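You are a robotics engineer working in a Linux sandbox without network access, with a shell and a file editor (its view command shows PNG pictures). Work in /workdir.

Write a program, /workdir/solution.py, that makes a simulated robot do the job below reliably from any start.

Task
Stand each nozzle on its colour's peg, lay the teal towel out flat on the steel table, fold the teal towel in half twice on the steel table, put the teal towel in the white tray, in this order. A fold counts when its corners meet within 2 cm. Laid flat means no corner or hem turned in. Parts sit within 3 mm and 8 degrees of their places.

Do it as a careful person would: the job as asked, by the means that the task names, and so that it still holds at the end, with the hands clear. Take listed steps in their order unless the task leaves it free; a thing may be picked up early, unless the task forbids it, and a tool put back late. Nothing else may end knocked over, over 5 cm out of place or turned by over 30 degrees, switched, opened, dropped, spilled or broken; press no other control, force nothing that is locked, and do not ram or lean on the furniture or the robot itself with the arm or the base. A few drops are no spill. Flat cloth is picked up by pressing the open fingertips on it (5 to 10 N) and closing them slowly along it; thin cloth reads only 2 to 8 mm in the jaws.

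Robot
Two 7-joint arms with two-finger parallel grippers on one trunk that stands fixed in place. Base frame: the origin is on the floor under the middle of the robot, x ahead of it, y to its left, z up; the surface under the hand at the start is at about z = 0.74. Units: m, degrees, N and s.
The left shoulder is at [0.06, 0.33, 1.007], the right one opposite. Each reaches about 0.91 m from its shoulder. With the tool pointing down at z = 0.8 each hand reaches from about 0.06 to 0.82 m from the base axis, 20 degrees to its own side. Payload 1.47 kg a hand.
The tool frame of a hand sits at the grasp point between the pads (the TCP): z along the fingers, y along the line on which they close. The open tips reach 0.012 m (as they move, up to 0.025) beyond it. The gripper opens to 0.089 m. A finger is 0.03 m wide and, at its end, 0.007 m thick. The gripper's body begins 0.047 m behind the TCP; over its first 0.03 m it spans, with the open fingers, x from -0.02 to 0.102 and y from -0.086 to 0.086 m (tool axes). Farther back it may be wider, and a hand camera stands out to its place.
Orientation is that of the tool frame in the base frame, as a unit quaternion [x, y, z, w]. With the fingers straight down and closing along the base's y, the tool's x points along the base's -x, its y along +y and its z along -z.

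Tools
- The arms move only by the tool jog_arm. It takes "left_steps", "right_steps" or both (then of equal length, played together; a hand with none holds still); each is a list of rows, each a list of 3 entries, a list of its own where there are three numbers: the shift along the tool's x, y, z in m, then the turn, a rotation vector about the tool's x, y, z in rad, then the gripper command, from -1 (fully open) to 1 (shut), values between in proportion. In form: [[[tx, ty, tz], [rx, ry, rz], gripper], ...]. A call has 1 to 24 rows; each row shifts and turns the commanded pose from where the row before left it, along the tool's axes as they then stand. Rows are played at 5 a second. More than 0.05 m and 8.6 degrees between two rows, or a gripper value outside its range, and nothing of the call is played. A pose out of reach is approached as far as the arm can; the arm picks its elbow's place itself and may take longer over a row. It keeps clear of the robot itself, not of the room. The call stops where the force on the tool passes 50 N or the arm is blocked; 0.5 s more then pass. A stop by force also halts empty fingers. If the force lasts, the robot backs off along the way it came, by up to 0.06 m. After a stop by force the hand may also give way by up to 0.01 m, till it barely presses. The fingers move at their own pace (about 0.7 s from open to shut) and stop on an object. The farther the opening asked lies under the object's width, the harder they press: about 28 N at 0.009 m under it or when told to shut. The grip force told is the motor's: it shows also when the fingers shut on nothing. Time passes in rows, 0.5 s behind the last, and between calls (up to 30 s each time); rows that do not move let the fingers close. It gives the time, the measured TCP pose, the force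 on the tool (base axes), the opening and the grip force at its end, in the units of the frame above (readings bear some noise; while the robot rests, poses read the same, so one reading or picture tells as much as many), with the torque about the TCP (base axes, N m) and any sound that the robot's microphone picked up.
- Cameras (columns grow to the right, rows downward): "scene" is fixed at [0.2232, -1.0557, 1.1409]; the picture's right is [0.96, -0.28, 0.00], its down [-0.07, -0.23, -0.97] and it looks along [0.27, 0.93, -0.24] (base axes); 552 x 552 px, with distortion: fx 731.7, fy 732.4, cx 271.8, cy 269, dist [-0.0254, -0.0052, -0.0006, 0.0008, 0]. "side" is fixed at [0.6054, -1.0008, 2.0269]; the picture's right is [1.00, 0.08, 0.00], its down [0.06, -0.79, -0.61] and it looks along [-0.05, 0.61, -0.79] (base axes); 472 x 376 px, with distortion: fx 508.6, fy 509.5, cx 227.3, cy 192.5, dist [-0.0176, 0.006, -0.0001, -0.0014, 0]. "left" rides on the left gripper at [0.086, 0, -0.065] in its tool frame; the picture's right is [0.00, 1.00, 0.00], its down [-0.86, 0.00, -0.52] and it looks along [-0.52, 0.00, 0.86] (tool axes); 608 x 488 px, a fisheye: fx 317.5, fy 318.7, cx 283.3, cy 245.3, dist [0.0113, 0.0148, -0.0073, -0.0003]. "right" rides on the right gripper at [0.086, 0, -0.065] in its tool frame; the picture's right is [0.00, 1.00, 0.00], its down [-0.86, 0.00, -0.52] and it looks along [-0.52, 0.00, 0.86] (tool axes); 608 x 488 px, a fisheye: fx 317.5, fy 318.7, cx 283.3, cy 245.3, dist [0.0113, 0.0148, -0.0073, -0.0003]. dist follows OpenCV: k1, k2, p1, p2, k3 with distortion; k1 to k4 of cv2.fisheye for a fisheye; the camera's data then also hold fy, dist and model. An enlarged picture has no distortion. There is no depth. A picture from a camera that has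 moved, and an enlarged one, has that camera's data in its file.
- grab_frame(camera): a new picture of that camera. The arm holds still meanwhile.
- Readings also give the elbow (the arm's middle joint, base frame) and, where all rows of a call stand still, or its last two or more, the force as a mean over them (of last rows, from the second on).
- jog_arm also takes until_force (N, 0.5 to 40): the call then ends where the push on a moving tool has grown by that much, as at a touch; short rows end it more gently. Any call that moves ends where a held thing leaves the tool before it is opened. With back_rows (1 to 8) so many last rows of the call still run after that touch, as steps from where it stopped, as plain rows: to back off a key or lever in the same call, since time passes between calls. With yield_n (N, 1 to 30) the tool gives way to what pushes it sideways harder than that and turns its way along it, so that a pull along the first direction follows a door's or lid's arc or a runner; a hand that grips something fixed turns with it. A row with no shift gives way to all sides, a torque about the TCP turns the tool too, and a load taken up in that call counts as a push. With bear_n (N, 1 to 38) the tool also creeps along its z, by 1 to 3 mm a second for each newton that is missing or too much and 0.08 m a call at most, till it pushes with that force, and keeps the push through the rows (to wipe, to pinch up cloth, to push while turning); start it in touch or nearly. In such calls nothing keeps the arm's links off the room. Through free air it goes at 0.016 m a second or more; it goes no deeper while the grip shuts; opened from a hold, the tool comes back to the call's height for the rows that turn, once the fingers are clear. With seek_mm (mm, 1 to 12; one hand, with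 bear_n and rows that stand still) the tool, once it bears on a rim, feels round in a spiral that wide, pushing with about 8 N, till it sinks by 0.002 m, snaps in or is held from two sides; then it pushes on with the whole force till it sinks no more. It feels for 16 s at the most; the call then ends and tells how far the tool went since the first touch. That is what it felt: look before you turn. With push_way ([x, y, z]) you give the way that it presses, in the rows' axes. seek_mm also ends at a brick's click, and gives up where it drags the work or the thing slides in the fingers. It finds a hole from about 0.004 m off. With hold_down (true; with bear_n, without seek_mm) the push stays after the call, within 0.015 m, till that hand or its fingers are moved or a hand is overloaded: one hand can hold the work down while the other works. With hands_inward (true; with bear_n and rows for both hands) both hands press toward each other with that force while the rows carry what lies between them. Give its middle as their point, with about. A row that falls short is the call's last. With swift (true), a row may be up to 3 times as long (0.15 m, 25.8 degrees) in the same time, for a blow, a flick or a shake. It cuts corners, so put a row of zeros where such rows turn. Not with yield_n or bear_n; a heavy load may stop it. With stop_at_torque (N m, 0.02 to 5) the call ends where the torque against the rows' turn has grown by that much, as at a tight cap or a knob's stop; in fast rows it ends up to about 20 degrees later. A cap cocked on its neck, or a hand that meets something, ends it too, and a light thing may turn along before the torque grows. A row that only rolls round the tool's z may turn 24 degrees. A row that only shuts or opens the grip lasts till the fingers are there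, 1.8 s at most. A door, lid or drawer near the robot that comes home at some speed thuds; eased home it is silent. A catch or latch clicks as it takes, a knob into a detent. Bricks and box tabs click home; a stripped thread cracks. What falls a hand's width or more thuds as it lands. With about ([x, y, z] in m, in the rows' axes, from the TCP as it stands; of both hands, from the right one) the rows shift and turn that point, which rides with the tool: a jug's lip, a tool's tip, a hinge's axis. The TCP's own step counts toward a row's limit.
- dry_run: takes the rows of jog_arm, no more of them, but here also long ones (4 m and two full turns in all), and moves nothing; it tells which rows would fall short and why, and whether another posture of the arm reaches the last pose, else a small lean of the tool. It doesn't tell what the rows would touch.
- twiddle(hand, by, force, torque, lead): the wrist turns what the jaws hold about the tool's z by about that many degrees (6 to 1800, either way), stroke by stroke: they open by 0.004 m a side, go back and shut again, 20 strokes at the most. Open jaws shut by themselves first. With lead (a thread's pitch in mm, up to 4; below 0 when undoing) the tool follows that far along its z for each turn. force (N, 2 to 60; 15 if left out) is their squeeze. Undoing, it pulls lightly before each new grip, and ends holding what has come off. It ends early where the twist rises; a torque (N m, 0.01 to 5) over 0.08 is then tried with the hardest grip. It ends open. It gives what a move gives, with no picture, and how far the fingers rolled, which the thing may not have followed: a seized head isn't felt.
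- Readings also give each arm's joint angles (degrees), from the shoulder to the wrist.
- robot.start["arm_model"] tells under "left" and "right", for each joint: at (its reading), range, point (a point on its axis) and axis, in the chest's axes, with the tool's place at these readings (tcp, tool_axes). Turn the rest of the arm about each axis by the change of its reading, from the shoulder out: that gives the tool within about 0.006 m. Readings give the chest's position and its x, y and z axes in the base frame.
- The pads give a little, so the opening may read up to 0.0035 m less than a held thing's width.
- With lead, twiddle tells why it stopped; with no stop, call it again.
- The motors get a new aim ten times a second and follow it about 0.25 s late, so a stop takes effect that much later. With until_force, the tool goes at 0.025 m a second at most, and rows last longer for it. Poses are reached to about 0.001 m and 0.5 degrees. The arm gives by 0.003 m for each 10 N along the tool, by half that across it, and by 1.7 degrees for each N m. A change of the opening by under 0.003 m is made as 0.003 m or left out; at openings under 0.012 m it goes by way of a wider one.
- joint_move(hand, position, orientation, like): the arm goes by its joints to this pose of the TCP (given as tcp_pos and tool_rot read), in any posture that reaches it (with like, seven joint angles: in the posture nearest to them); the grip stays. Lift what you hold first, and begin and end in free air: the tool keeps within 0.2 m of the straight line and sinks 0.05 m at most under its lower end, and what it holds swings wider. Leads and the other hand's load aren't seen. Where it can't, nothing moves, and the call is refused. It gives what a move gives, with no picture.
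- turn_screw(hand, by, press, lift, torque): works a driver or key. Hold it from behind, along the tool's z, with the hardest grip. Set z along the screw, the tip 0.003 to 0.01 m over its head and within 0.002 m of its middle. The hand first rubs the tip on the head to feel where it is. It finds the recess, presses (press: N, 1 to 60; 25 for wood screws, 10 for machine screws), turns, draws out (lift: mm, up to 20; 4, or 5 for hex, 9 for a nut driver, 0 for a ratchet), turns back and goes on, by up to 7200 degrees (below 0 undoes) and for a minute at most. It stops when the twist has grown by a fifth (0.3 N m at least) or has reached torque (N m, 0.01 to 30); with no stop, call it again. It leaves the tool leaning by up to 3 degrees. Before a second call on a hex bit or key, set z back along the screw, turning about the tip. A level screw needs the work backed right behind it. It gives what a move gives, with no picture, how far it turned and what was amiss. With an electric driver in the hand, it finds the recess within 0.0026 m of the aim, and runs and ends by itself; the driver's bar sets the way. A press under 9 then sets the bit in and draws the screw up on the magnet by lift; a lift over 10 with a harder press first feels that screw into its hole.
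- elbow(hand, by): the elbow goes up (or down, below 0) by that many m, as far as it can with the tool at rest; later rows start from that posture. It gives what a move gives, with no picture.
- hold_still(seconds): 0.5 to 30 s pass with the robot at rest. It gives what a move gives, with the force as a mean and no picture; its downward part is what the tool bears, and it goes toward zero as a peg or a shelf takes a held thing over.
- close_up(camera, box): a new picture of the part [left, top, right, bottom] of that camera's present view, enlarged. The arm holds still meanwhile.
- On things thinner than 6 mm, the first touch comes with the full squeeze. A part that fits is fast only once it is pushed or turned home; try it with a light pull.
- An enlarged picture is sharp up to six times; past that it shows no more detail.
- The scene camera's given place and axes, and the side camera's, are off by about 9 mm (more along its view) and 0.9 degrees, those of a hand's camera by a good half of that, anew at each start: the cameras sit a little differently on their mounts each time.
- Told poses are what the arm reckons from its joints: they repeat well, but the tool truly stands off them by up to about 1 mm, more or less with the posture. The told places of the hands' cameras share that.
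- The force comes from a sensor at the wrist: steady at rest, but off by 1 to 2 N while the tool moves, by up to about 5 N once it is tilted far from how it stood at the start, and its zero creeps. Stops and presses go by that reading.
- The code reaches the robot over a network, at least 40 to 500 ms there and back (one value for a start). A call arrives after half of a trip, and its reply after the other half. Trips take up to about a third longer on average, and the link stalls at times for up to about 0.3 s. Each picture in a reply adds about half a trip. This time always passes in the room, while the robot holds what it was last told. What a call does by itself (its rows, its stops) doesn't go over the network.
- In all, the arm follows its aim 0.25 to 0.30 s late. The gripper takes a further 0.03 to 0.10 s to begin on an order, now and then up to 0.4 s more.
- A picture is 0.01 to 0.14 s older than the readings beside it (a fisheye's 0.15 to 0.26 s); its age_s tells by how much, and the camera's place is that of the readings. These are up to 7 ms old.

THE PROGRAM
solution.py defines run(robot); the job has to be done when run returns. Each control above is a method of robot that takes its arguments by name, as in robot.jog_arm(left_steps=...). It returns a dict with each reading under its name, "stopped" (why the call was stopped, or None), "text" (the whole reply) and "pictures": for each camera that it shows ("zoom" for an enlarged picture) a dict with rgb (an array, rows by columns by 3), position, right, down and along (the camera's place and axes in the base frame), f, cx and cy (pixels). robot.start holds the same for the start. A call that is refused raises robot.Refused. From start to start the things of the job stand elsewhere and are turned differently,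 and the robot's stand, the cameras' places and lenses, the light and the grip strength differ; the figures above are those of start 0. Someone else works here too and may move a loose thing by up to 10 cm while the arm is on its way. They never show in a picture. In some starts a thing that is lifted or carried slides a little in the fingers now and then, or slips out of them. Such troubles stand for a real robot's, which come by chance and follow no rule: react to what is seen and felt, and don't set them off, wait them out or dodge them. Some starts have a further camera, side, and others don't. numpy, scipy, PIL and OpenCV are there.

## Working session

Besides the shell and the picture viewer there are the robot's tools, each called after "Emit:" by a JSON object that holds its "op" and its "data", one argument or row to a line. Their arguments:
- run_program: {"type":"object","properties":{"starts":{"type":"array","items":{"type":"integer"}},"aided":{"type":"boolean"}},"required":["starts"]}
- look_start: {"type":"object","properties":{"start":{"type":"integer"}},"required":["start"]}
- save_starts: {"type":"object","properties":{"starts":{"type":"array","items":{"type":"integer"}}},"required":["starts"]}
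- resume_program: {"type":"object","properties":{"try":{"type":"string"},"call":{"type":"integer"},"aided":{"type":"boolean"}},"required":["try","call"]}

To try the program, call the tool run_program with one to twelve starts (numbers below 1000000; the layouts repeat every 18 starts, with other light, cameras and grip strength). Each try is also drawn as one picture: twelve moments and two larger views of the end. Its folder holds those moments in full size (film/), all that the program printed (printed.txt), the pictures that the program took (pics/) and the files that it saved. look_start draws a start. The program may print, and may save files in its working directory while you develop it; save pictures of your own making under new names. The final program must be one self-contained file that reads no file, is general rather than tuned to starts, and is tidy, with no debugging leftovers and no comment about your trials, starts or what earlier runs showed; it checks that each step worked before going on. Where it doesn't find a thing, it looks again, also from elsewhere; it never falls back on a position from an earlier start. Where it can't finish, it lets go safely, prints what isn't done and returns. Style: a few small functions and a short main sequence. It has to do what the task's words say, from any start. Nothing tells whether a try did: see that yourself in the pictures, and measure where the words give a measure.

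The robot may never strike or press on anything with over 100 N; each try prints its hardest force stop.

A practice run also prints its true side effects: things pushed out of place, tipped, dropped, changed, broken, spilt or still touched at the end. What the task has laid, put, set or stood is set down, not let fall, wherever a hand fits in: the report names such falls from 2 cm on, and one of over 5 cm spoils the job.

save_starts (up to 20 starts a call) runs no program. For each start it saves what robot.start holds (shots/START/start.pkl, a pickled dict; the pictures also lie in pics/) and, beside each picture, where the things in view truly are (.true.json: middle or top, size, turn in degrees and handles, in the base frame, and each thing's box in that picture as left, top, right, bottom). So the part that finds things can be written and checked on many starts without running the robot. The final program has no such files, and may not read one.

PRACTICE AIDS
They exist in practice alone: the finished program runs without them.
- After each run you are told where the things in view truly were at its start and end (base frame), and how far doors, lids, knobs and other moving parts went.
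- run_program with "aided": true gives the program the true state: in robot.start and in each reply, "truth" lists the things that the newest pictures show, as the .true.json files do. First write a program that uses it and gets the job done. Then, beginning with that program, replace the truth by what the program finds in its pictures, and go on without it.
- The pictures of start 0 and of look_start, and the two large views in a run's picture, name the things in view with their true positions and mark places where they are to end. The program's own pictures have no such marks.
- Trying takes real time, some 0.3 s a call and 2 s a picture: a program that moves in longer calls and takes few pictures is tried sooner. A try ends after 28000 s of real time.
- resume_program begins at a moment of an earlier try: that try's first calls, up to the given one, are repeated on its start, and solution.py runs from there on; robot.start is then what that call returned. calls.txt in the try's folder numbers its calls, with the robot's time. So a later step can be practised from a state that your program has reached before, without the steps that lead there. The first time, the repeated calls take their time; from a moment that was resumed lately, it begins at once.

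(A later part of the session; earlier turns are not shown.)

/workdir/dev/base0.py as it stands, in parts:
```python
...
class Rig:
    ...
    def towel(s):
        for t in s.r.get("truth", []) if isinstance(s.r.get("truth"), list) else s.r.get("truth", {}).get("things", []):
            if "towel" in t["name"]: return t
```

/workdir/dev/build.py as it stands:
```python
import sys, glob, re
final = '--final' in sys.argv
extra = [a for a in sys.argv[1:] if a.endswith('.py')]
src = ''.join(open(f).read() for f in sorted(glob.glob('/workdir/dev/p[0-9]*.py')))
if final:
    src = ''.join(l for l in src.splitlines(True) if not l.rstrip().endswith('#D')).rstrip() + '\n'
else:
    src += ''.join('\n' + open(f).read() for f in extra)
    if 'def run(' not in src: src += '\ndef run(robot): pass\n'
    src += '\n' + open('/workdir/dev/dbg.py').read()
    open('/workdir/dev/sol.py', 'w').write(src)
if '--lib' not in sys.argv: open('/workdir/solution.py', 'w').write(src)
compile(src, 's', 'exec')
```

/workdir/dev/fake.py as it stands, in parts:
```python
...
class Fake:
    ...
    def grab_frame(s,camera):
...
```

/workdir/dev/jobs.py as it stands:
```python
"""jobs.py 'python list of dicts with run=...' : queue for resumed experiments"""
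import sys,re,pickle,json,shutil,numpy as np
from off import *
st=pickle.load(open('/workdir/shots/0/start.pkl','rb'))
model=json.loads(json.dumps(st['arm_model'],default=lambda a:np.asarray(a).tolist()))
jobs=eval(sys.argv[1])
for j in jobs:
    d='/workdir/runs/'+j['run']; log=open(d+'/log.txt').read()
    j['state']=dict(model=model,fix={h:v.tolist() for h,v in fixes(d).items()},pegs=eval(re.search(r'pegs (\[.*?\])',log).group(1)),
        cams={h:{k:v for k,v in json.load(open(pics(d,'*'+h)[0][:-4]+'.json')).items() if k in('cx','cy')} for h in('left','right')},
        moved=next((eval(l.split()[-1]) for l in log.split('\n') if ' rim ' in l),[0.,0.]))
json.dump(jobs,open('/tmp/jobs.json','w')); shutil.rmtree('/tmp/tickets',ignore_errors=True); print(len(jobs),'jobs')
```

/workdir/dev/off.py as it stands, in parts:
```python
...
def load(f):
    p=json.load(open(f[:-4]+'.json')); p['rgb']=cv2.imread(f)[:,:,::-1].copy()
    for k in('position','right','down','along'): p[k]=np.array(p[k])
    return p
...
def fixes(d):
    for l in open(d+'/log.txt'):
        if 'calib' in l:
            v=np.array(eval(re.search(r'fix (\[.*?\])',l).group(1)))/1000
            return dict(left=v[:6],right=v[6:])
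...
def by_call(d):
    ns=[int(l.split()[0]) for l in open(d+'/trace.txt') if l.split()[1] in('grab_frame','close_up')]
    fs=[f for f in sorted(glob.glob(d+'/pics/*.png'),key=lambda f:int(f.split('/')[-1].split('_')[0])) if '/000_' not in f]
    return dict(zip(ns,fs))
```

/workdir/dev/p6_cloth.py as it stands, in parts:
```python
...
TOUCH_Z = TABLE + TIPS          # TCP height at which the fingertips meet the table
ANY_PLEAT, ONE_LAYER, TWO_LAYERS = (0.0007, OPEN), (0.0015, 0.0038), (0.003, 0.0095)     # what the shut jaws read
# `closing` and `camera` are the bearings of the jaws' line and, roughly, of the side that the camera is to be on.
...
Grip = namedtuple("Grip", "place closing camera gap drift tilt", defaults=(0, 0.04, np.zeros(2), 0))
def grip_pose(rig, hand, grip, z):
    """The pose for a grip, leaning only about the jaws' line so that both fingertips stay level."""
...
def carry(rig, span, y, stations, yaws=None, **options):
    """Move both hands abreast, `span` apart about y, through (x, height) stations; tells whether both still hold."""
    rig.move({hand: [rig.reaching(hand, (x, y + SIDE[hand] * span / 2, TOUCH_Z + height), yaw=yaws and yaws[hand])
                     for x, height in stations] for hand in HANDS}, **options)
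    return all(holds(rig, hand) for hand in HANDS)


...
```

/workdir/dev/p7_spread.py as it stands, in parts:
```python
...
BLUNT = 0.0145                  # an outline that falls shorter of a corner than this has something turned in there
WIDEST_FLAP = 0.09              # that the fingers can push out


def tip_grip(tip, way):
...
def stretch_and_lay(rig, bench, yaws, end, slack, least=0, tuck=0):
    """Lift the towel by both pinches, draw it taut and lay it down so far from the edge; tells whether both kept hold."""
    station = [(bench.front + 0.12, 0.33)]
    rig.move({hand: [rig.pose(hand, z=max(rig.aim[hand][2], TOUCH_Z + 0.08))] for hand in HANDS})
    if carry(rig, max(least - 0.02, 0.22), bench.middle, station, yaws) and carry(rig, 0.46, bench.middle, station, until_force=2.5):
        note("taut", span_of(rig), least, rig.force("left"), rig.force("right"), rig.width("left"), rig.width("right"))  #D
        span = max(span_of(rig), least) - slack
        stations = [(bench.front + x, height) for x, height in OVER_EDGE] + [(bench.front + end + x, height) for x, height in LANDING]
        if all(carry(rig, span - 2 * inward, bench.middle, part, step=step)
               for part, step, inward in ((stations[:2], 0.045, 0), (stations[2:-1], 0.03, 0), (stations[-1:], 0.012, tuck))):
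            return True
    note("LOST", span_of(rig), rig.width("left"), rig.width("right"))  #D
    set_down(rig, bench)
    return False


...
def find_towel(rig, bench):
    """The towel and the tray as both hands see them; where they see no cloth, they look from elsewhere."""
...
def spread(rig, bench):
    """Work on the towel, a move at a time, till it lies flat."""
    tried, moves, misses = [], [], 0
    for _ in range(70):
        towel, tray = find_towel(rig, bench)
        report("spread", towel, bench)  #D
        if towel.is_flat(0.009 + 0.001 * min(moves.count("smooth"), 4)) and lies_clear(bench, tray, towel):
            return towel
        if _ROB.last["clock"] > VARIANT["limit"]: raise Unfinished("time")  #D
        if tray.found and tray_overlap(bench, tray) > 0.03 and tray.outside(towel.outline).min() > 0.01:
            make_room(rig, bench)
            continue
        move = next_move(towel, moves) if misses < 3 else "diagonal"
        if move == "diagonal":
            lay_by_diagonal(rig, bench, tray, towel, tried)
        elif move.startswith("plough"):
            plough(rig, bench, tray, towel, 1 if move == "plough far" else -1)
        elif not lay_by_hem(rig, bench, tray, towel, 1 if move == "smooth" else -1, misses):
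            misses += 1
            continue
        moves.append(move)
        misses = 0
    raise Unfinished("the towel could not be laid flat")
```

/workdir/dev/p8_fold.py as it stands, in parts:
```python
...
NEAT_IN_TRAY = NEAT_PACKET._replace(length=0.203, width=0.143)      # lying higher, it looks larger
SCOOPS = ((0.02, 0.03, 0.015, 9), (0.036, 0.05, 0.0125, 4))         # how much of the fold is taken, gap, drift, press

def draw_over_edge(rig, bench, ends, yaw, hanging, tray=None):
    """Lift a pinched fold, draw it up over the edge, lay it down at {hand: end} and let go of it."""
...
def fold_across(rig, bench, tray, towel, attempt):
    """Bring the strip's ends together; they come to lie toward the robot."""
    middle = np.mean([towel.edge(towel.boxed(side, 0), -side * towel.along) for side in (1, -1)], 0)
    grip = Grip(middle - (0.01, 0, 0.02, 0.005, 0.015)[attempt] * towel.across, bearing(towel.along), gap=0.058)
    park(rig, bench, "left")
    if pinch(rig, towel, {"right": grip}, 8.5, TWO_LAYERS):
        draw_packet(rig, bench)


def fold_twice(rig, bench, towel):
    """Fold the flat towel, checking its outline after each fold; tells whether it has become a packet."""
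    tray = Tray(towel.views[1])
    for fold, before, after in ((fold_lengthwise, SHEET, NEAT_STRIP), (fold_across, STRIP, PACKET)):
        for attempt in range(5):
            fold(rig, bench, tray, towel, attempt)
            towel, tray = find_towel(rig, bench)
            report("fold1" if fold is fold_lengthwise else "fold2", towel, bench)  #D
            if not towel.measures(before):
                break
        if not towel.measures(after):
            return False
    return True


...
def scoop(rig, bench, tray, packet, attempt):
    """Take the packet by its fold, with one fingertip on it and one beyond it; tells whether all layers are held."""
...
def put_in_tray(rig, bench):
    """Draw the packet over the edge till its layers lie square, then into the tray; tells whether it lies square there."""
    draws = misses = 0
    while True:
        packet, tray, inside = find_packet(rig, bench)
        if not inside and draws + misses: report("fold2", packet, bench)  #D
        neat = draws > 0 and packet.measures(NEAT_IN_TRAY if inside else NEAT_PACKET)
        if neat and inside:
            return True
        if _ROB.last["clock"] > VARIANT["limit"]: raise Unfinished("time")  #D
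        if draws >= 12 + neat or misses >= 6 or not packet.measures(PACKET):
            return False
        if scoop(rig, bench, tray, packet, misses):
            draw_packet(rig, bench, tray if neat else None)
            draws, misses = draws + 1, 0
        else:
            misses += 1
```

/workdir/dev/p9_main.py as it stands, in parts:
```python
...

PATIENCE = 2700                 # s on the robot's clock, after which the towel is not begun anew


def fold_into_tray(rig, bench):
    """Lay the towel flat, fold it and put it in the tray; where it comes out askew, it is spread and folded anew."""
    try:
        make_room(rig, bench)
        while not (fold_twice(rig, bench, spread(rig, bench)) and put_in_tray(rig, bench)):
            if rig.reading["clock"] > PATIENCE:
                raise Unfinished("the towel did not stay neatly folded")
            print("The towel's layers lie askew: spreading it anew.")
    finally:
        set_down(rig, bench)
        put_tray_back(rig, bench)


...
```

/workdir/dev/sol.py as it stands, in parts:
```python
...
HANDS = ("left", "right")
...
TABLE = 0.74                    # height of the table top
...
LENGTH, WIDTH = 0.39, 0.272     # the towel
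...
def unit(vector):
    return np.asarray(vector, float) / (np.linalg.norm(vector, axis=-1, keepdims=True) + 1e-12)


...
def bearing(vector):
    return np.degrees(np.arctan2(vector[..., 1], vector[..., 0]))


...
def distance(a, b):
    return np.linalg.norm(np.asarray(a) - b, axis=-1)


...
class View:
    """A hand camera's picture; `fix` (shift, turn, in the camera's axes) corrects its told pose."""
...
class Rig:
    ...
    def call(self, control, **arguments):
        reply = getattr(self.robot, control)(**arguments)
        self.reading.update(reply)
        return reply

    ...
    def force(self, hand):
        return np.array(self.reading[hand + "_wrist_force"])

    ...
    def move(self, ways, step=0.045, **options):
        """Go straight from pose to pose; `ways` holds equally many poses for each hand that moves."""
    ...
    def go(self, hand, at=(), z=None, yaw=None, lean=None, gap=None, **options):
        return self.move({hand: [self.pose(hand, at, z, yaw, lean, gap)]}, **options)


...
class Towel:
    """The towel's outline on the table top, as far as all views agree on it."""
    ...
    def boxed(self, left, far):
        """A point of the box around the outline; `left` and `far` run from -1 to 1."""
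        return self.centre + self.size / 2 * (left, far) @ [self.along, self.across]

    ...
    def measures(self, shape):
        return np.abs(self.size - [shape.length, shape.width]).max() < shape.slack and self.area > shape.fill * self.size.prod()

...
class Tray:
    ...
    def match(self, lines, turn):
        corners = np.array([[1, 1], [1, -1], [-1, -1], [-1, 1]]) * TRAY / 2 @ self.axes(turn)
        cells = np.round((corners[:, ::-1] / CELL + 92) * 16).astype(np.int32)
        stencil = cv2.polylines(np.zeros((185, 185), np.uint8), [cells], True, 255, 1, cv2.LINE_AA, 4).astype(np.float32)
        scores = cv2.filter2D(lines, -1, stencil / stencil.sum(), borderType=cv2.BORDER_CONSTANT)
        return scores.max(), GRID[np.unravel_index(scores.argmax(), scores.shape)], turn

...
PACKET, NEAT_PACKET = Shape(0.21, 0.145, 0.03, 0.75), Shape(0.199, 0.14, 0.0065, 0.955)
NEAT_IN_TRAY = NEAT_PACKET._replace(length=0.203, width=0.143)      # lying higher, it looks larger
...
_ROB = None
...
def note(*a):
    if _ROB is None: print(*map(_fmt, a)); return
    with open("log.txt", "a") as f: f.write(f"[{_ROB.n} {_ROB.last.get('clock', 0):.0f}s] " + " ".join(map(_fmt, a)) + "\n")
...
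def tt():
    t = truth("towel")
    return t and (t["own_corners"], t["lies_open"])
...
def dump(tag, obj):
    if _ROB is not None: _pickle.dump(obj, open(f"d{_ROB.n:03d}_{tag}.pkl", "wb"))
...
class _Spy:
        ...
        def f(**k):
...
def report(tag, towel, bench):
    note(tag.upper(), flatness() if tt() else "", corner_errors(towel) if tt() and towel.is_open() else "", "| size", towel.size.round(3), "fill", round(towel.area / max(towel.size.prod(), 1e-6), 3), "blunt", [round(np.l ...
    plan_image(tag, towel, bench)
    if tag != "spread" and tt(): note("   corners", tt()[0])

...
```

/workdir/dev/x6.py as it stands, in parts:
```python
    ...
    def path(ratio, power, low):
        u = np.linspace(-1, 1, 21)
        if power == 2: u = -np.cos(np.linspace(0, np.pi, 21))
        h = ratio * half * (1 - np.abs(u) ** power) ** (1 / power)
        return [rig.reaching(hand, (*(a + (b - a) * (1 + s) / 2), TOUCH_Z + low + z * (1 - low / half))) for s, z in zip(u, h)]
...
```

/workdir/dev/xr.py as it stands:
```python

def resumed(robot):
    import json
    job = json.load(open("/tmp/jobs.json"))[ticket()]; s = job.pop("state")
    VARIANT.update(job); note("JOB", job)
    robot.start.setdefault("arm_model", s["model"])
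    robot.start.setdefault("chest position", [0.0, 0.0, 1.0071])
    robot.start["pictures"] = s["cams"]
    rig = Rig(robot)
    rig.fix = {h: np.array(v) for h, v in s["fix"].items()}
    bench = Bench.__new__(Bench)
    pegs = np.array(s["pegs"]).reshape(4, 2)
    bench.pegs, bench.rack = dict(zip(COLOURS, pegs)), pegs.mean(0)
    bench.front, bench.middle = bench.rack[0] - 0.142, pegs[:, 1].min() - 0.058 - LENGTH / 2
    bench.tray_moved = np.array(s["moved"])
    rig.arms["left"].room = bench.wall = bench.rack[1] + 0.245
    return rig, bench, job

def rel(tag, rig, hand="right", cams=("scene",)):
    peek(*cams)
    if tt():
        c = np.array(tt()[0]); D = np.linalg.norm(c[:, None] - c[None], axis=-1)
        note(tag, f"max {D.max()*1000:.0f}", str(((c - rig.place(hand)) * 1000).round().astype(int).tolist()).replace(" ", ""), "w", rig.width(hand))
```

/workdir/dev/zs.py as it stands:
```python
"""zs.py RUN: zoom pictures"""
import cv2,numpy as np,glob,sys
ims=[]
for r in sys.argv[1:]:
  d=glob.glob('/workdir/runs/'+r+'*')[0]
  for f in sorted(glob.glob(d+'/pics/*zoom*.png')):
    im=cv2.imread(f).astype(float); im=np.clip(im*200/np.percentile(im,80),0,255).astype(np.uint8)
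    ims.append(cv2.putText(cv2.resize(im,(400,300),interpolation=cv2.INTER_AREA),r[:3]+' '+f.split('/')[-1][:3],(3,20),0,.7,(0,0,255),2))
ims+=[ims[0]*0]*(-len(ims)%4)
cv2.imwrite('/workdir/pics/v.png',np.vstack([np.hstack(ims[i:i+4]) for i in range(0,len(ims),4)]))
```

View /workdir/pics/v.png

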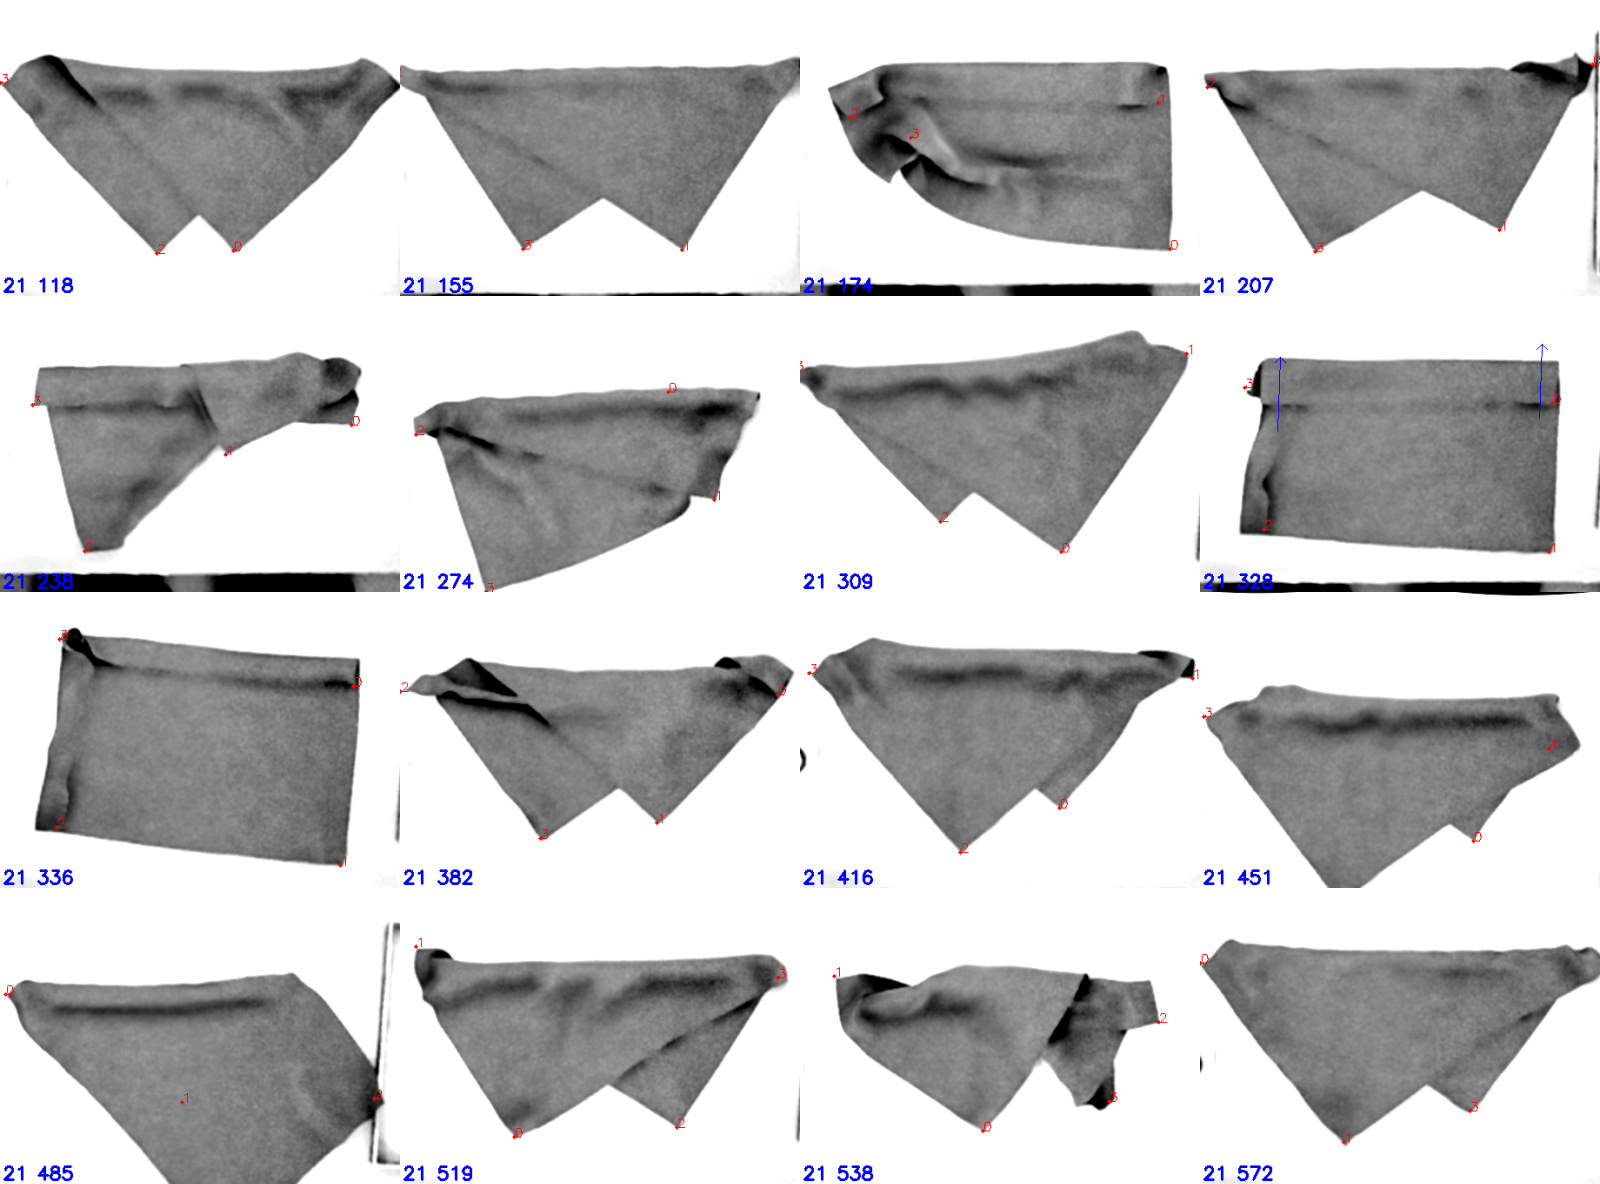

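```bash
cd /workdir/dev; python - <<'EOF'
def sub(f,a,b):
    s=open(f).read(); assert s.count(a)==1,(f,a,s.count(a)); open(f,'w').write(s.replace(a,b))
sub('p7_spread.py','''        if all(carry(rig, span - 2 * inward, bench.middle, part, step=step)
               for part, step, inward in ((stations[:2], 0.045, 0), (stations[2:-1], 0.03, 0), (stations[-1:], 0.012, tuck))):
            return True
''','''        y = bench.middle + max(span / 2 - 0.205, 0)         # the right hand comes down beside the tray
        if (carry(rig, span, y, stations[:2]) and carry(rig, span, y, stations[2:-1], step=0.03)
                and carry(rig, span - 2 * tuck, y, stations[-1:], step=0.012, until_force=10)):
            return True
''')
sub('p7_spread.py','for _ in range(70):','while rig.reading["clock"] < TIME_LIMIT:')
sub('p7_spread.py','''WIDEST_FLAP = 0.09              # that the fingers can push out
''','''WIDEST_FLAP = 0.09              # that the fingers can push out
TIME_LIMIT = 5000               # s on the robot's clock, after which the towel is given up
''')
sub('p9_main.py','''PATIENCE = 2700                 # s on the robot's clock, after which the towel is not begun anew


''','')
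sub('p9_main.py','> PATIENCE:','> TIME_LIMIT - 500:')
sub('p6_cloth.py','(0.003, 0.0095)','(0.00355, 0.0095)')
sub('p8_fold.py','''    grip = Grip(middle - (0.01, 0, 0.02, 0.005, 0.015)[attempt] * towel.across, bearing(towel.along), gap=0.058)
''','''    aside, gap = MIDDLE_PINCHES[attempt]
    grip = Grip(middle - aside * towel.across, bearing(towel.along), gap=gap)
''')
sub('p8_fold.py','''SCOOPS = ''','''MIDDLE_PINCHES = ((0.01, 0.058), (0, 0.046), (0.02, 0.07), (0.005, 0.052), (0.015, 0.064), (0.01, 0.04))    # toward the hems, gap
SCOOPS = ''')
sub('p8_fold.py','for attempt in range(5):','for attempt in range(6):')
sub('p8_fold.py','misses >= 6','misses >= 4')
EOF
cat > x9.py <<'EOF'

PROF = {}
def profile(point, half=28):
    c = _ROB.grab_frame(camera="scene")["pictures"]["scene"] if "scene" not in PROF else PROF["scene"]
    PROF["scene"] = c
    d = np.array([*point, TABLE + 0.01]) - c["position"]; z = d @ np.array(c["along"])
    u, v = c["cx"] + c["f"] * (d @ np.array(c["right"])) / z, c["cy"] + c["f"] * (d @ np.array(c["down"])) / z
    _ROB.close_up(camera="scene", box=[int(u - half * 1.33), int(v - half), int(u + half * 1.33), int(v + half)])

def pat(rig, packet, inset, force, hold, slide):
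    inward = -packet.along * np.sign(packet.along[0]); right = np.array([-inward[1], inward[0]]) * -np.sign(inward[0])
    right = right * -np.sign(right[1])
    corner = packet.centre + inward * packet.size[0] / 2 + right * packet.size[1] / 2
    place = corner - inset[0] * inward - inset[1] * right
    note("pat", corner, place, force)
    rig.move({"right": [grip_pose(rig, "right", Grip(place, bearing(right), 0, 0.0001), TOUCH_Z + 0.06)]}, swift=True)
    rig.go("right", z=TOUCH_Z + 0.03)
    rig.go("right", z=TOUCH_Z - 0.012, until_force=force)
    note("  pressed", rig.place("right"), rig.force("right")); rel("  under", rig)
    if hold: rig.call("hold_still", seconds=hold)
    if slide: rig.go("right", rig.aim["right"][:2] + slide * unit(inward + right), step=0.005)
    rig.go("right", z=TOUCH_Z + 0.08)
    return corner

def run(robot):
    rig, bench, J = resumed(robot)
    packet, tray = find_towel(rig, bench); report("fold2", packet, bench)
    profile(np.mean(tt()[0], 0)[:2] + [0.02, 0])
    for step in J["steps"]:
        if step[0] == "pat": pat(rig, packet, *step[1:])
        elif scoop(rig, bench, tray, packet, 0):
            draw_over_edge(rig, bench, {"right": np.array([bench.front + 0.205, bench.middle - 0.11])}, step[1], LENGTH / 2)
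        packet, tray = find_towel(rig, bench); report("fold2", packet, bench)
        profile(np.mean(tt()[0], 0)[:2] + [0.02, 0])
EOF
python build.py xr.py x9.py && python jobs.py '[dict(run="045_start129",steps=[("pat",(0.016,0.009),6,0,0),("pat",(0.016,0.009),20,2,0),("pat",(0.04,0.009),20,0,0),("turn",270),("turn",270)])]'
```

```text
1 jobs
```

Emit:
{"op": "resume_program", "data": {
  "try": "045_start129",
  "call": 229,
  "aided": true
}}

```text
start 129: the program ran to its end; ended at 501 s after 67 calls; force stops 0; side effects: dr tray was pushed out of place; picture: runs/046_start129/film.png
truly, at the start (base frame, m): red flow nozzle middle [0.454, 0.303, 0.762], turned -29.0 degrees; yellow flow nozzle middle [0.479, 0.218, 0.762], turned -18.0 degrees; green flow nozzle middle [0.478, 0.171, 0.762], turned 177.0 degrees; blue flow nozzle middle [0.471, 0.113, 0.762], turned 170.0 degrees; teal towel middle [0.635, -0.034, 0.759], its own corners [[0.594, -0.055, 0.741], [0.586, -0.169, 0.741], [0.659, -0.111, 0.769], [0.711, 0.063, 0.741]], 29% lying open; steel table top [0.685, -0.05, 0.74], turned -90.0 degrees; white tray top [0.565, -0.365, 0.744], turned -90.0 degrees; white tray middle [0.565, -0.365, 0.752], turned -90.0 degrees
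truly, at the end (base frame, m): red flow nozzle middle [0.54, 0.336, 0.772], turned -29.0 degrees; yellow flow nozzle middle [0.54, 0.281, 0.772], turned -18.0 degrees; green flow nozzle middle [0.541, 0.228, 0.772], turned 177.0 degrees; blue flow nozzle middle [0.541, 0.174, 0.772], turned 171.0 degrees; teal towel middle [0.524, -0.194, 0.744], its own corners [[0.439, -0.267, 0.741], [0.427, -0.254, 0.743], [0.425, -0.253, 0.744], [0.425, -0.25, 0.753]], 27% lying open; steel table top [0.685, -0.05, 0.74], turned -90.0 degrees; white tray top [0.565, -0.43, 0.744], turned -90.0 degrees; white tray middle [0.565, -0.43, 0.752], turned -90.0 degrees; bench multimeter range knob middle [0.579, -0.638, 0.949], turned to 0.0 degrees (shut 0.0, open 180.0)
truly, parts that move: bench multimeter range knob turns from 0 (shut) to 180 (open) degrees: 0 at the start, 0 to 0 on the way, 0 at the end
```

```bash
cd /workdir/dev; cut -c1-200 ../runs/046_start129/log.txt | grep -v -e JOB -e changed; python zs.py 046
```

```text
[3 399s] FOLD2 sides 10 11 | 4 17 | 9 12 z[1, 3, 5, 15] open 0.26  | size [0.198,0.138] fill 0.972 blunt  flaws [7,6,7,9]
[3 399s]    corners [[0.426,-0.262,0.741],[0.422,-0.253,0.743],[0.42,-0.256,0.745],[0.423,-0.253,0.755]]
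[5 399s] pat [0.418,-0.258] [0.434,-0.249] 6
[8 407s]   pressed [0.4343,-0.2484,0.7688] [-0.1,0.5,3.1]
[9 407s]   under max 10 [[-7,-13,-28],[-11,-4,-28],[-13,-8,-27],[-11,-6,-26]] w 0.
[13 410s] FOLD2 sides 9 10 | 5 16 | 9 11 z[1, 3, 5, 14] open 0.27  | size [0.198,0.138] fill 0.968 blunt  flaws [14,4,10,16]
[13 410s]    corners [[0.427,-0.261,0.741],[0.423,-0.253,0.743],[0.42,-0.256,0.745],[0.423,-0.253,0.754]]
[14 410s] pat [0.418,-0.258] [0.434,-0.249] 20
[17 418s]   pressed [0.4369,-0.2486,0.7687] [-0.5,0.2,3.4]
[18 418s]   under max 9 [[-6,-11,-28],[-10,-3,-28],[-13,-6,-27],[-11,-4,-26]] w 0.
[23 423s] FOLD2 sides 10 10 | 4 16 | 9 11 z[1, 3, 5, 14] open 0.27  | size [0.198,0.137] fill 0.982 blunt  flaws [23,6,4,9]
[23 423s]    corners [[0.431,-0.26,0.741],[0.426,-0.252,0.743],[0.424,-0.255,0.745],[0.426,-0.252,0.754]]
[24 423s] pat [0.425,-0.2584] [0.4648,-0.2483] 20
[27 431s]   pressed [0.4665,-0.2486,0.769] [-0.3,0.4,4.2]
[28 431s]   under max 11 [[-35,-11,-28],[-39,-2,-25],[-41,-6,-22],[-39,-4,-20]] w 0.
[32 434s] FOLD2 sides 9 11 | 5 17 | 9 12 z[1, 3, 5, 15] open 0.27  | size [0.197,0.137] fill 0.988 blunt  flaws [16,7,10,7]
[32 434s]    corners [[0.432,-0.26,0.741],[0.428,-0.252,0.743],[0.425,-0.255,0.745],[0.427,-0.252,0.755]]
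[33 434s] scoop 0.02 0.03
[38 444s]   press [[[0.615,-0.185,0.764,-88.755,0.0,0.0,0.03],10.]]
[39 446s]   closed [[0.0085,[1.5,-0.4,8.6]]]
[40 448s]   lifted [0.0048]
[44 461s]   drawn [0.0044]
[49 465s] FOLD2 sides 5 7 | 7 13 | 11 9 z[5, 3, 2, 1] open 0.27  | size [0.199,0.138] fill 0.96 blunt  flaws [23,6,4,6]
[49 465s]    corners [[0.423,-0.125,0.745],[0.424,-0.129,0.743],[0.424,-0.136,0.742],[0.431,-0.135,0.741]]
[50 465s] scoop 0.02 0.03
[55 476s]   press [[[0.617,-0.192,0.764,-87.955,0.0,0.0,0.03],8.8]]
[56 478s]   closed [[0.0081,[1.2,0.1,7.4]]]
[57 480s]   lifted [0.0048]
[61 493s]   drawn [0.0044]
[66 499s] FOLD2 sides 18 9 | 2 25 | 20 11 z[1, 3, 4, 13] open 0.27  | size [0.198,0.144] fill 0.964 blunt  flaws [22,17,7,12]
[66 499s]    corners [[0.439,-0.267,0.741],[0.427,-0.254,0.743],[0.425,-0.253,0.744],[0.425,-0.25,0.753]]
```

View /workdir/pics/v.png

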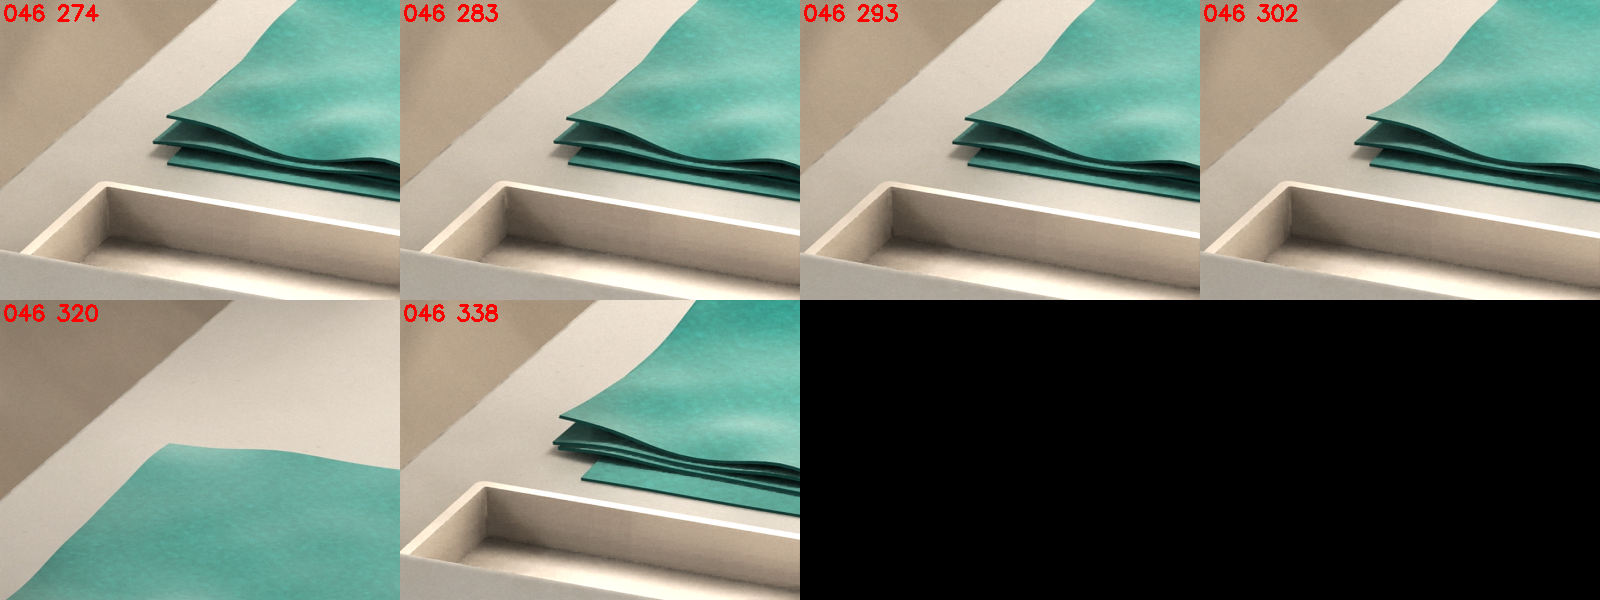

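```bash
cd /workdir/dev; cat t31.py; cat off.py
```

```text
"""packet outline measures against the true corner error"""
from sol import *
import off,re,glob,sys,pickle,os
rows=[]
for d in sorted(glob.glob('/workdir/runs/*')):
    r=int(d.split('/')[-1][:3])
    if r<int(sys.argv[1]) or not os.path.exists(d+'/log.txt'): continue
    L=open(d+'/log.txt').read().replace(', ',',').split('\n')
    if 'JOB' in L[0]: continue
    bc=off.by_call(d); fx=off.fixes(d)
    for i,l in enumerate(L):
        m=re.match(r'\[(\d+) \d+s\] (FOLD2|END)',l)
        if not m or 'corners' not in L[i+1]: continue
        n=int(m.group(1)); c=np.array(eval(L[i+1].split('corners')[1]))*1000; e=np.linalg.norm(c[:,None]-c[None],axis=-1).max()
        if e>60: continue
        views=[View(off.load(bc[k]),fx[h]) for k,h in (zip((n-1,n),HANDS) if m.group(2)=='FOLD2' else [(n,'right')])]
        t=Towel(views)
        near=t.along*-np.sign(t.along[0]); s=-np.sign(t.along[0])
        gaps=[distance(t.outline,t.boxed(s,f)).min()*1000 for f in (1,-1)]
        rows.append((m.group(2),len(views),c[:,2].min(),e,t.size*1000,t.area/t.size.prod(),t.area*1e4,gaps,d.split('/')[-1],n))
for r in sorted(rows,key=lambda r:(r[0],r[3])): print(r[0],'tray' if r[2]>743.5 else '    ',f'e {r[3]:.0f} size {r[4].round(1)} fill {r[5]:.3f} area {r[6]:.0f} box {r[4].prod()/100:.0f} gaps {np.round(r[7])}',r[8],r[9])
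import json,glob,numpy as np,cv2,re
def load(f):
    p=json.load(open(f[:-4]+'.json')); p['rgb']=cv2.imread(f)[:,:,::-1].copy()
    for k in('position','right','down','along'): p[k]=np.array(p[k])
    return p
def pics(d,pat='*'):
    return sorted(f for f in glob.glob(f'{d}/pics/{pat}.png'))
class R: pass
def fixes(d):
    for l in open(d+'/log.txt'):
        if 'calib' in l:
            v=np.array(eval(re.search(r'fix (\[.*?\])',l).group(1)))/1000
            return dict(left=v[:6],right=v[6:])
def truths(d):
    return dict(eval(l) for l in open(d+'/truths.txt'))
def by_call(d):
    ns=[int(l.split()[0]) for l in open(d+'/trace.txt') if l.split()[1] in('grab_frame','close_up')]
    fs=[f for f in sorted(glob.glob(d+'/pics/*.png'),key=lambda f:int(f.split('/')[-1].split('_')[0])) if '/000_' not in f]
    return dict(zip(ns,fs))
```

```bash
cd /workdir/dev; cat > t32.py <<'EOF'
"""collect packet outlines with true corners"""
from sol import *
import off,re,glob,sys,pickle,os
rows=[]
for d in sorted(glob.glob('/workdir/runs/*')):
    r=int(d.split('/')[-1][:3])
    if r<38 or not os.path.exists(d+'/log.txt'): continue
    L=open(d+'/log.txt').read().replace(', ',',').split('\n')
    job=[l for l in L[:2] if 'JOB' in l]
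    if job:
        m=re.search(r'run:(\S+?)[ }]',job[0]); fx=off.fixes('/workdir/runs/'+m.group(1))
        ns=[int(l.split()[0]) for l in open(d+'/trace.txt') if l.split()[1] in('grab_frame','close_up')]
        fs=sorted(glob.glob(d+'/pics/*.png'),key=lambda f:int(f.split('/')[-1].split('_')[0]))[-len(ns):]; bc=dict(zip(ns,fs))
    else: bc=off.by_call(d); fx=off.fixes(d)
    for i,l in enumerate(L):
        m=re.match(r'\[(\d+) \d+s\] (FOLD2|END)',l)
        if not m or 'corners' not in L[i+1]: continue
        n=int(m.group(1)); c=np.array(eval(L[i+1].split('corners')[1])); e=np.linalg.norm(c[:,None]-c[None],axis=-1).max()
        if e>.06: continue
        try: views=[View(off.load(bc[k]),fx[h]) for k,h in (zip((n-1,n),HANDS) if m.group(2)=='FOLD2' else [(n,'right')])]
        except Exception as x: print(d,n,x); continue
        rows.append((m.group(2),d.split('/')[-1],n,c,[(v.picture,fx[h]) for v,h in zip(views,HANDS[-len(views):])]))
pickle.dump(rows,open('packets.pkl','wb')); print(len(rows))
EOF
python build.py --lib; python t32.py; cat > t33.py <<'EOF'
from sol import *
import pickle
out=[]
for kind,run,n,c,pv in pickle.load(open('packets.pkl','rb')):
    t=Towel([View(p,f) for p,f in pv]); c=c*1000
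    e=np.linalg.norm(c[:,None]-c[None],axis=-1).max(); e2=np.linalg.norm((c[:,None]-c[None])[...,:2],axis=-1).max()
    s=-np.sign(t.along[0]); gaps=[distance(t.outline,t.boxed(s,f)).min()*1000 for f in (1,-1)]
    if distance(t.boxed(s,1),c.mean(0)[:2]/1000)>distance(t.boxed(s,-1),c.mean(0)[:2]/1000): gaps=gaps[::-1]
    ok=t.measures(NEAT_IN_TRAY if kind=='END' else NEAT_PACKET)
    out.append((kind,e2,f"{kind:5} {'NEAT' if ok else '    '} xy {e2:.0f} 3d {e:.0f} size {(t.size*1000).round(1)} fill {t.area/t.size.prod():.3f} area {t.area*1e4:.0f} gaps {np.round(gaps)} {run[:3]}_{run[9:]} {n} {'tray' if c[:,2].min()>743.5 else ''}"))
for o in sorted(out):
    if o[1]<36: print(o[2])
EOF
python t33.py
```

```text
106
END   NEAT xy 4 3d 5 size [205.7 143.9] fill 0.978 area 289 gaps [6. 3.] 045_120 628 tray
END   NEAT xy 5 3d 5 size [205.  142.7] fill 0.982 area 287 gaps [6. 7.] 045_126 433 tray
END   NEAT xy 5 3d 7 size [205.8 145.8] fill 0.974 area 292 gaps [4. 5.] 045_122 247 tray
END   NEAT xy 6 3d 7 size [203.8 146. ] fill 0.981 area 292 gaps [5. 4.] 045_128 267 tray
END   NEAT xy 6 3d 7 size [204. 142.] fill 0.979 area 284 gaps [7. 9.] 039_75 255 tray
END   NEAT xy 7 3d 8 size [204.3 142.4] fill 0.975 area 284 gaps [7. 5.] 045_125 447 tray
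END   NEAT xy 8 3d 17 size [203.6 141.6] fill 0.979 area 282 gaps [5. 4.] 045_127 435 tray
END   NEAT xy 8 3d 10 size [204.5 147. ] fill 0.972 area 292 gaps [3. 6.] 039_82 221 tray
END   NEAT xy 9 3d 10 size [204.3 145.2] fill 0.980 area 291 gaps [ 3. 10.] 045_123 254 tray
END        xy 10 3d 11 size [206.9 148.5] fill 0.946 area 290 gaps [ 9. 11.] 039_77 237 tray
END   NEAT xy 10 3d 12 size [204. 148.] fill 0.973 area 294 gaps [2. 8.] 039_74 221 tray
END   NEAT xy 10 3d 12 size [206.4 142.1] fill 0.974 area 285 gaps [3. 4.] 042_118 257 tray
END   NEAT xy 12 3d 12 size [204. 144.] fill 0.974 area 286 gaps [7. 4.] 045_124 516 tray
END   NEAT xy 13 3d 18 size [203.3 146.1] fill 0.971 area 288 gaps [8. 3.] 045_129 244 tray
END   NEAT xy 18 3d 19 size [204.8 146.1] fill 0.956 area 286 gaps [10.  4.] 039_78 304 tray
END   NEAT xy 19 3d 20 size [204.5 141.8] fill 0.976 area 283 gaps [4. 3.] 039_72 275 tray
END        xy 21 3d 21 size [211.  148.3] fill 0.931 area 291 gaps [8. 3.] 042_115 285 
END        xy 21 3d 21 size [204.3 151.5] fill 0.965 area 299 gaps [ 5. 10.] 038_67 36 tray
END   NEAT xy 23 3d 23 size [202.6 142.2] fill 0.965 area 278 gaps [5. 3.] 039_76 218 tray
END        xy 24 3d 24 size [212. 148.] fill 0.930 area 292 gaps [8. 3.] 042_115 301 
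END        xy 24 3d 25 size [212.5 148.9] fill 0.928 area 294 gaps [9. 3.] 042_115 349 
END        xy 24 3d 25 size [210.6 148.5] fill 0.937 area 293 gaps [9. 2.] 042_115 317 
END        xy 25 3d 25 size [210.5 148.2] fill 0.940 area 293 gaps [9. 2.] 042_115 333 
END        xy 28 3d 28 size [203.3 152.2] fill 0.937 area 290 gaps [16.  7.] 039_81 217 
END        xy 28 3d 28 size [203.9 154.2] fill 0.924 area 290 gaps [17.  8.] 039_81 251 
END        xy 29 3d 29 size [205.3 152.3] fill 0.931 area 291 gaps [18.  8.] 039_81 234 
END        xy 33 3d 33 size [204.1 152.3] fill 0.911 area 283 gaps [19.  7.] 039_81 267 
FOLD2 NEAT xy 5 3d 6 size [201.9 139.9] fill 0.976 area 276 gaps [6. 5.] 045_120 613 
FOLD2 NEAT xy 6 3d 16 size [198. 142.] fill 0.970 area 273 gaps [6. 8.] 045_127 420 
FOLD2 NEAT xy 6 3d 7 size [199.4 142.3] fill 0.970 area 275 gaps [ 5. 10.] 045_126 418 
FOLD2 NEAT xy 6 3d 6 size [200. 138.] fill 0.980 area 271 gaps [4. 4.] 040_94 247 
FOLD2 NEAT xy 6 3d 7 size [202. 138.] fill 0.975 area 272 gaps [6. 6.] 040_94 265 
FOLD2 NEAT xy 7 3d 8 size [198. 140.] fill 0.985 area 273 gaps [4. 6.] 045_125 432 
FOLD2 NEAT xy 8 3d 10 size [201.1 143.6] fill 0.956 area 276 gaps [2. 9.] 045_122 232 
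FOLD2 NEAT xy 9 3d 16 size [198. 138.] fill 0.968 area 264 gaps [8. 6.] 046_129 13 
FOLD2 NEAT xy 9 3d 9 size [200.5 144. ] fill 0.962 area 278 gaps [ 5. 11.] 045_128 252 
FOLD2 NEAT xy 9 3d 10 size [202. 138.] fill 0.979 area 273 gaps [6. 4.] 045_120 590 
FOLD2 NEAT xy 9 3d 10 size [199.7 142. ] fill 0.972 area 275 gaps [6. 3.] 040_99 212 
FOLD2 NEAT xy 9 3d 9 size [200.  138.9] fill 0.978 area 272 gaps [7. 3.] 045_124 501 
FOLD2 NEAT xy 9 3d 16 size [197.6 137.4] fill 0.982 area 266 gaps [7. 4.] 046_129 23 
FOLD2 NEAT xy 9 3d 17 size [196.5 136.8] fill 0.988 area 266 gaps [6. 3.] 046_129 32 
FOLD2 NEAT xy 9 3d 12 size [201.  138.3] fill 0.975 area 271 gaps [4. 5.] 042_118 224 
FOLD2 NEAT xy 10 3d 17 size [198. 138.] fill 0.972 area 266 gaps [7. 4.] 046_129 3 
FOLD2 NEAT xy 10 3d 17 size [198.3 137.9] fill 0.978 area 268 gaps [8. 4.] 045_129 229 
FOLD2 NEAT xy 10 3d 10 size [200. 142.] fill 0.965 area 274 gaps [ 4. 20.] 045_123 239 
FOLD2      xy 11 3d 11 size [200.  141.9] fill 0.949 area 269 gaps [ 5. 13.] 039_77 220 
FOLD2 NEAT xy 11 3d 12 size [199.7 144.6] fill 0.958 area 277 gaps [7. 4.] 040_99 194 
FOLD2 NEAT xy 11 3d 12 size [201.3 136.9] fill 0.964 area 266 gaps [ 5. 12.] 039_75 238 
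FOLD2      xy 11 3d 18 size [200.1 148. ] fill 0.941 area 279 gaps [ 5. 11.] 045_127 402 
FOLD2 NEAT xy 11 3d 11 size [200. 138.] fill 0.969 area 267 gaps [8. 6.] 039_78 287 
FOLD2 NEAT xy 13 3d 13 size [198.5 138.5] fill 0.960 area 264 gaps [3. 7.] 046_129 49 
FOLD2      xy 13 3d 14 size [199.6 146.1] fill 0.950 area 277 gaps [9. 3.] 040_105 220 
FOLD2 NEAT xy 13 3d 14 size [198. 144.] fill 0.962 area 274 gaps [8. 3.] 040_105 184 
FOLD2      xy 13 3d 14 size [201.8 146.2] fill 0.943 area 278 gaps [ 5. 17.] 045_126 395 
FOLD2 NEAT xy 14 3d 14 size [204. 142.] fill 0.956 area 277 gaps [ 4. 20.] 045_123 216 
FOLD2      xy 15 3d 15 size [200.  147.9] fill 0.946 area 280 gaps [7. 8.] 045_125 414 
FOLD2      xy 15 3d 16 size [199.5 148.9] fill 0.935 area 278 gaps [6. 6.] 040_99 176 
FOLD2 NEAT xy 16 3d 16 size [198. 144.] fill 0.968 area 276 gaps [8. 3.] 040_105 202 
FOLD2 NEAT xy 16 3d 17 size [200. 140.] fill 0.974 area 273 gaps [8. 4.] 042_118 208 
FOLD2 NEAT xy 16 3d 16 size [200.1 137.6] fill 0.980 area 270 gaps [3. 4.] 042_118 240 
FOLD2      xy 17 3d 17 size [200.2 140.8] fill 0.954 area 269 gaps [ 4. 13.] 042_115 235 
FOLD2      xy 17 3d 18 size [200.4 145.7] fill 0.943 area 275 gaps [12.  5.] 045_124 478 
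FOLD2      xy 17 3d 18 size [204.1 142.2] fill 0.943 area 274 gaps [ 7. 16.] 042_115 247 
FOLD2      xy 17 3d 18 size [202. 146.] fill 0.953 area 281 gaps [10.  6.] 040_99 158 
FOLD2      xy 18 3d 19 size [200.  151.1] fill 0.936 area 283 gaps [ 3. 13.] 042_118 192 
FOLD2      xy 18 3d 18 size [198. 152.] fill 0.942 area 284 gaps [ 6. 17.] 045_122 209 
FOLD2      xy 18 3d 18 size [200.9 151.6] fill 0.930 area 283 gaps [ 7. 18.] 045_128 229 
FOLD2      xy 18 3d 19 size [199.7 144.1] fill 0.940 area 270 gaps [13.  2.] 040_105 166 
FOLD2 NEAT xy 19 3d 19 size [198.5 135.5] fill 0.972 area 262 gaps [12.  8.] 045_129 206 
FOLD2      xy 20 3d 20 size [206. 142.] fill 0.948 area 277 gaps [ 9. 16.] 042_115 260 
FOLD2      xy 20 3d 20 size [199.2 152.5] fill 0.935 area 284 gaps [ 5. 16.] 039_82 204 
FOLD2      xy 21 3d 21 size [200. 152.] fill 0.934 area 284 gaps [7. 8.] 045_125 396 
FOLD2      xy 21 3d 21 size [208.5 142.6] fill 0.943 area 280 gaps [ 8. 16.] 042_115 272 
FOLD2      xy 21 3d 21 size [202. 140.] fill 0.950 area 269 gaps [4. 8.] 039_72 258 
FOLD2      xy 21 3d 21 size [204.7 151. ] fill 0.912 area 282 gaps [ 8. 16.] 044_113 33 
FOLD2      xy 22 3d 22 size [200.9 153.6] fill 0.929 area 287 gaps [ 5. 19.] 039_74 204 
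FOLD2 NEAT xy 22 3d 25 size [198. 144.] fill 0.964 area 275 gaps [14.  6.] 046_129 66 
FOLD2      xy 24 3d 24 size [200.3 152.5] fill 0.923 area 282 gaps [ 5. 17.] 038_67 19 
FOLD2      xy 24 3d 24 size [204.2 150.4] fill 0.917 area 281 gaps [11. 19.] 040_94 229 
FOLD2      xy 29 3d 29 size [204. 152.] fill 0.927 area 287 gaps [18. 10.] 039_81 204 
FOLD2      xy 30 3d 31 size [201.1 160.8] fill 0.898 area 291 gaps [ 5. 27.] 045_127 379 
FOLD2      xy 30 3d 30 size [204. 152.] fill 0.905 area 281 gaps [ 4. 22.] 045_124 252 
FOLD2      xy 30 3d 30 size [208.2 153.8] fill 0.890 area 285 gaps [ 8. 25.] 045_124 272 
FOLD2      xy 31 3d 31 size [204.6 155.1] fill 0.885 area 281 gaps [10. 27.] 045_124 287 
FOLD2      xy 31 3d 31 size [207.2 150.8] fill 0.897 area 280 gaps [10. 24.] 044_113 13 
FOLD2      xy 32 3d 32 size [210.6 150. ] fill 0.899 area 284 gaps [ 9. 24.] 042_113 247 
FOLD2      xy 32 3d 32 size [208.7 149.9] fill 0.904 area 283 gaps [ 7. 22.] 042_113 235 
FOLD2      xy 32 3d 32 size [210.4 147.5] fill 0.924 area 287 gaps [10. 16.] 045_130 610 
FOLD2      xy 33 3d 33 size [204.7 154.9] fill 0.892 area 283 gaps [13. 25.] 045_124 302 
FOLD2      xy 33 3d 33 size [204. 148.] fill 0.924 area 279 gaps [ 9. 23.] 045_130 624 
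FOLD2      xy 33 3d 33 size [207.3 148.8] fill 0.911 area 281 gaps [ 7. 21.] 042_113 211 
FOLD2      xy 33 3d 33 size [209.8 150.2] fill 0.901 area 284 gaps [ 9. 24.] 042_113 223 
FOLD2      xy 33 3d 33 size [210.3 147.9] fill 0.914 area 284 gaps [ 9. 15.] 045_130 591 
FOLD2      xy 36 3d 36 size [208. 148.] fill 0.911 area 280 gaps [12. 24.] 045_130 639 
```

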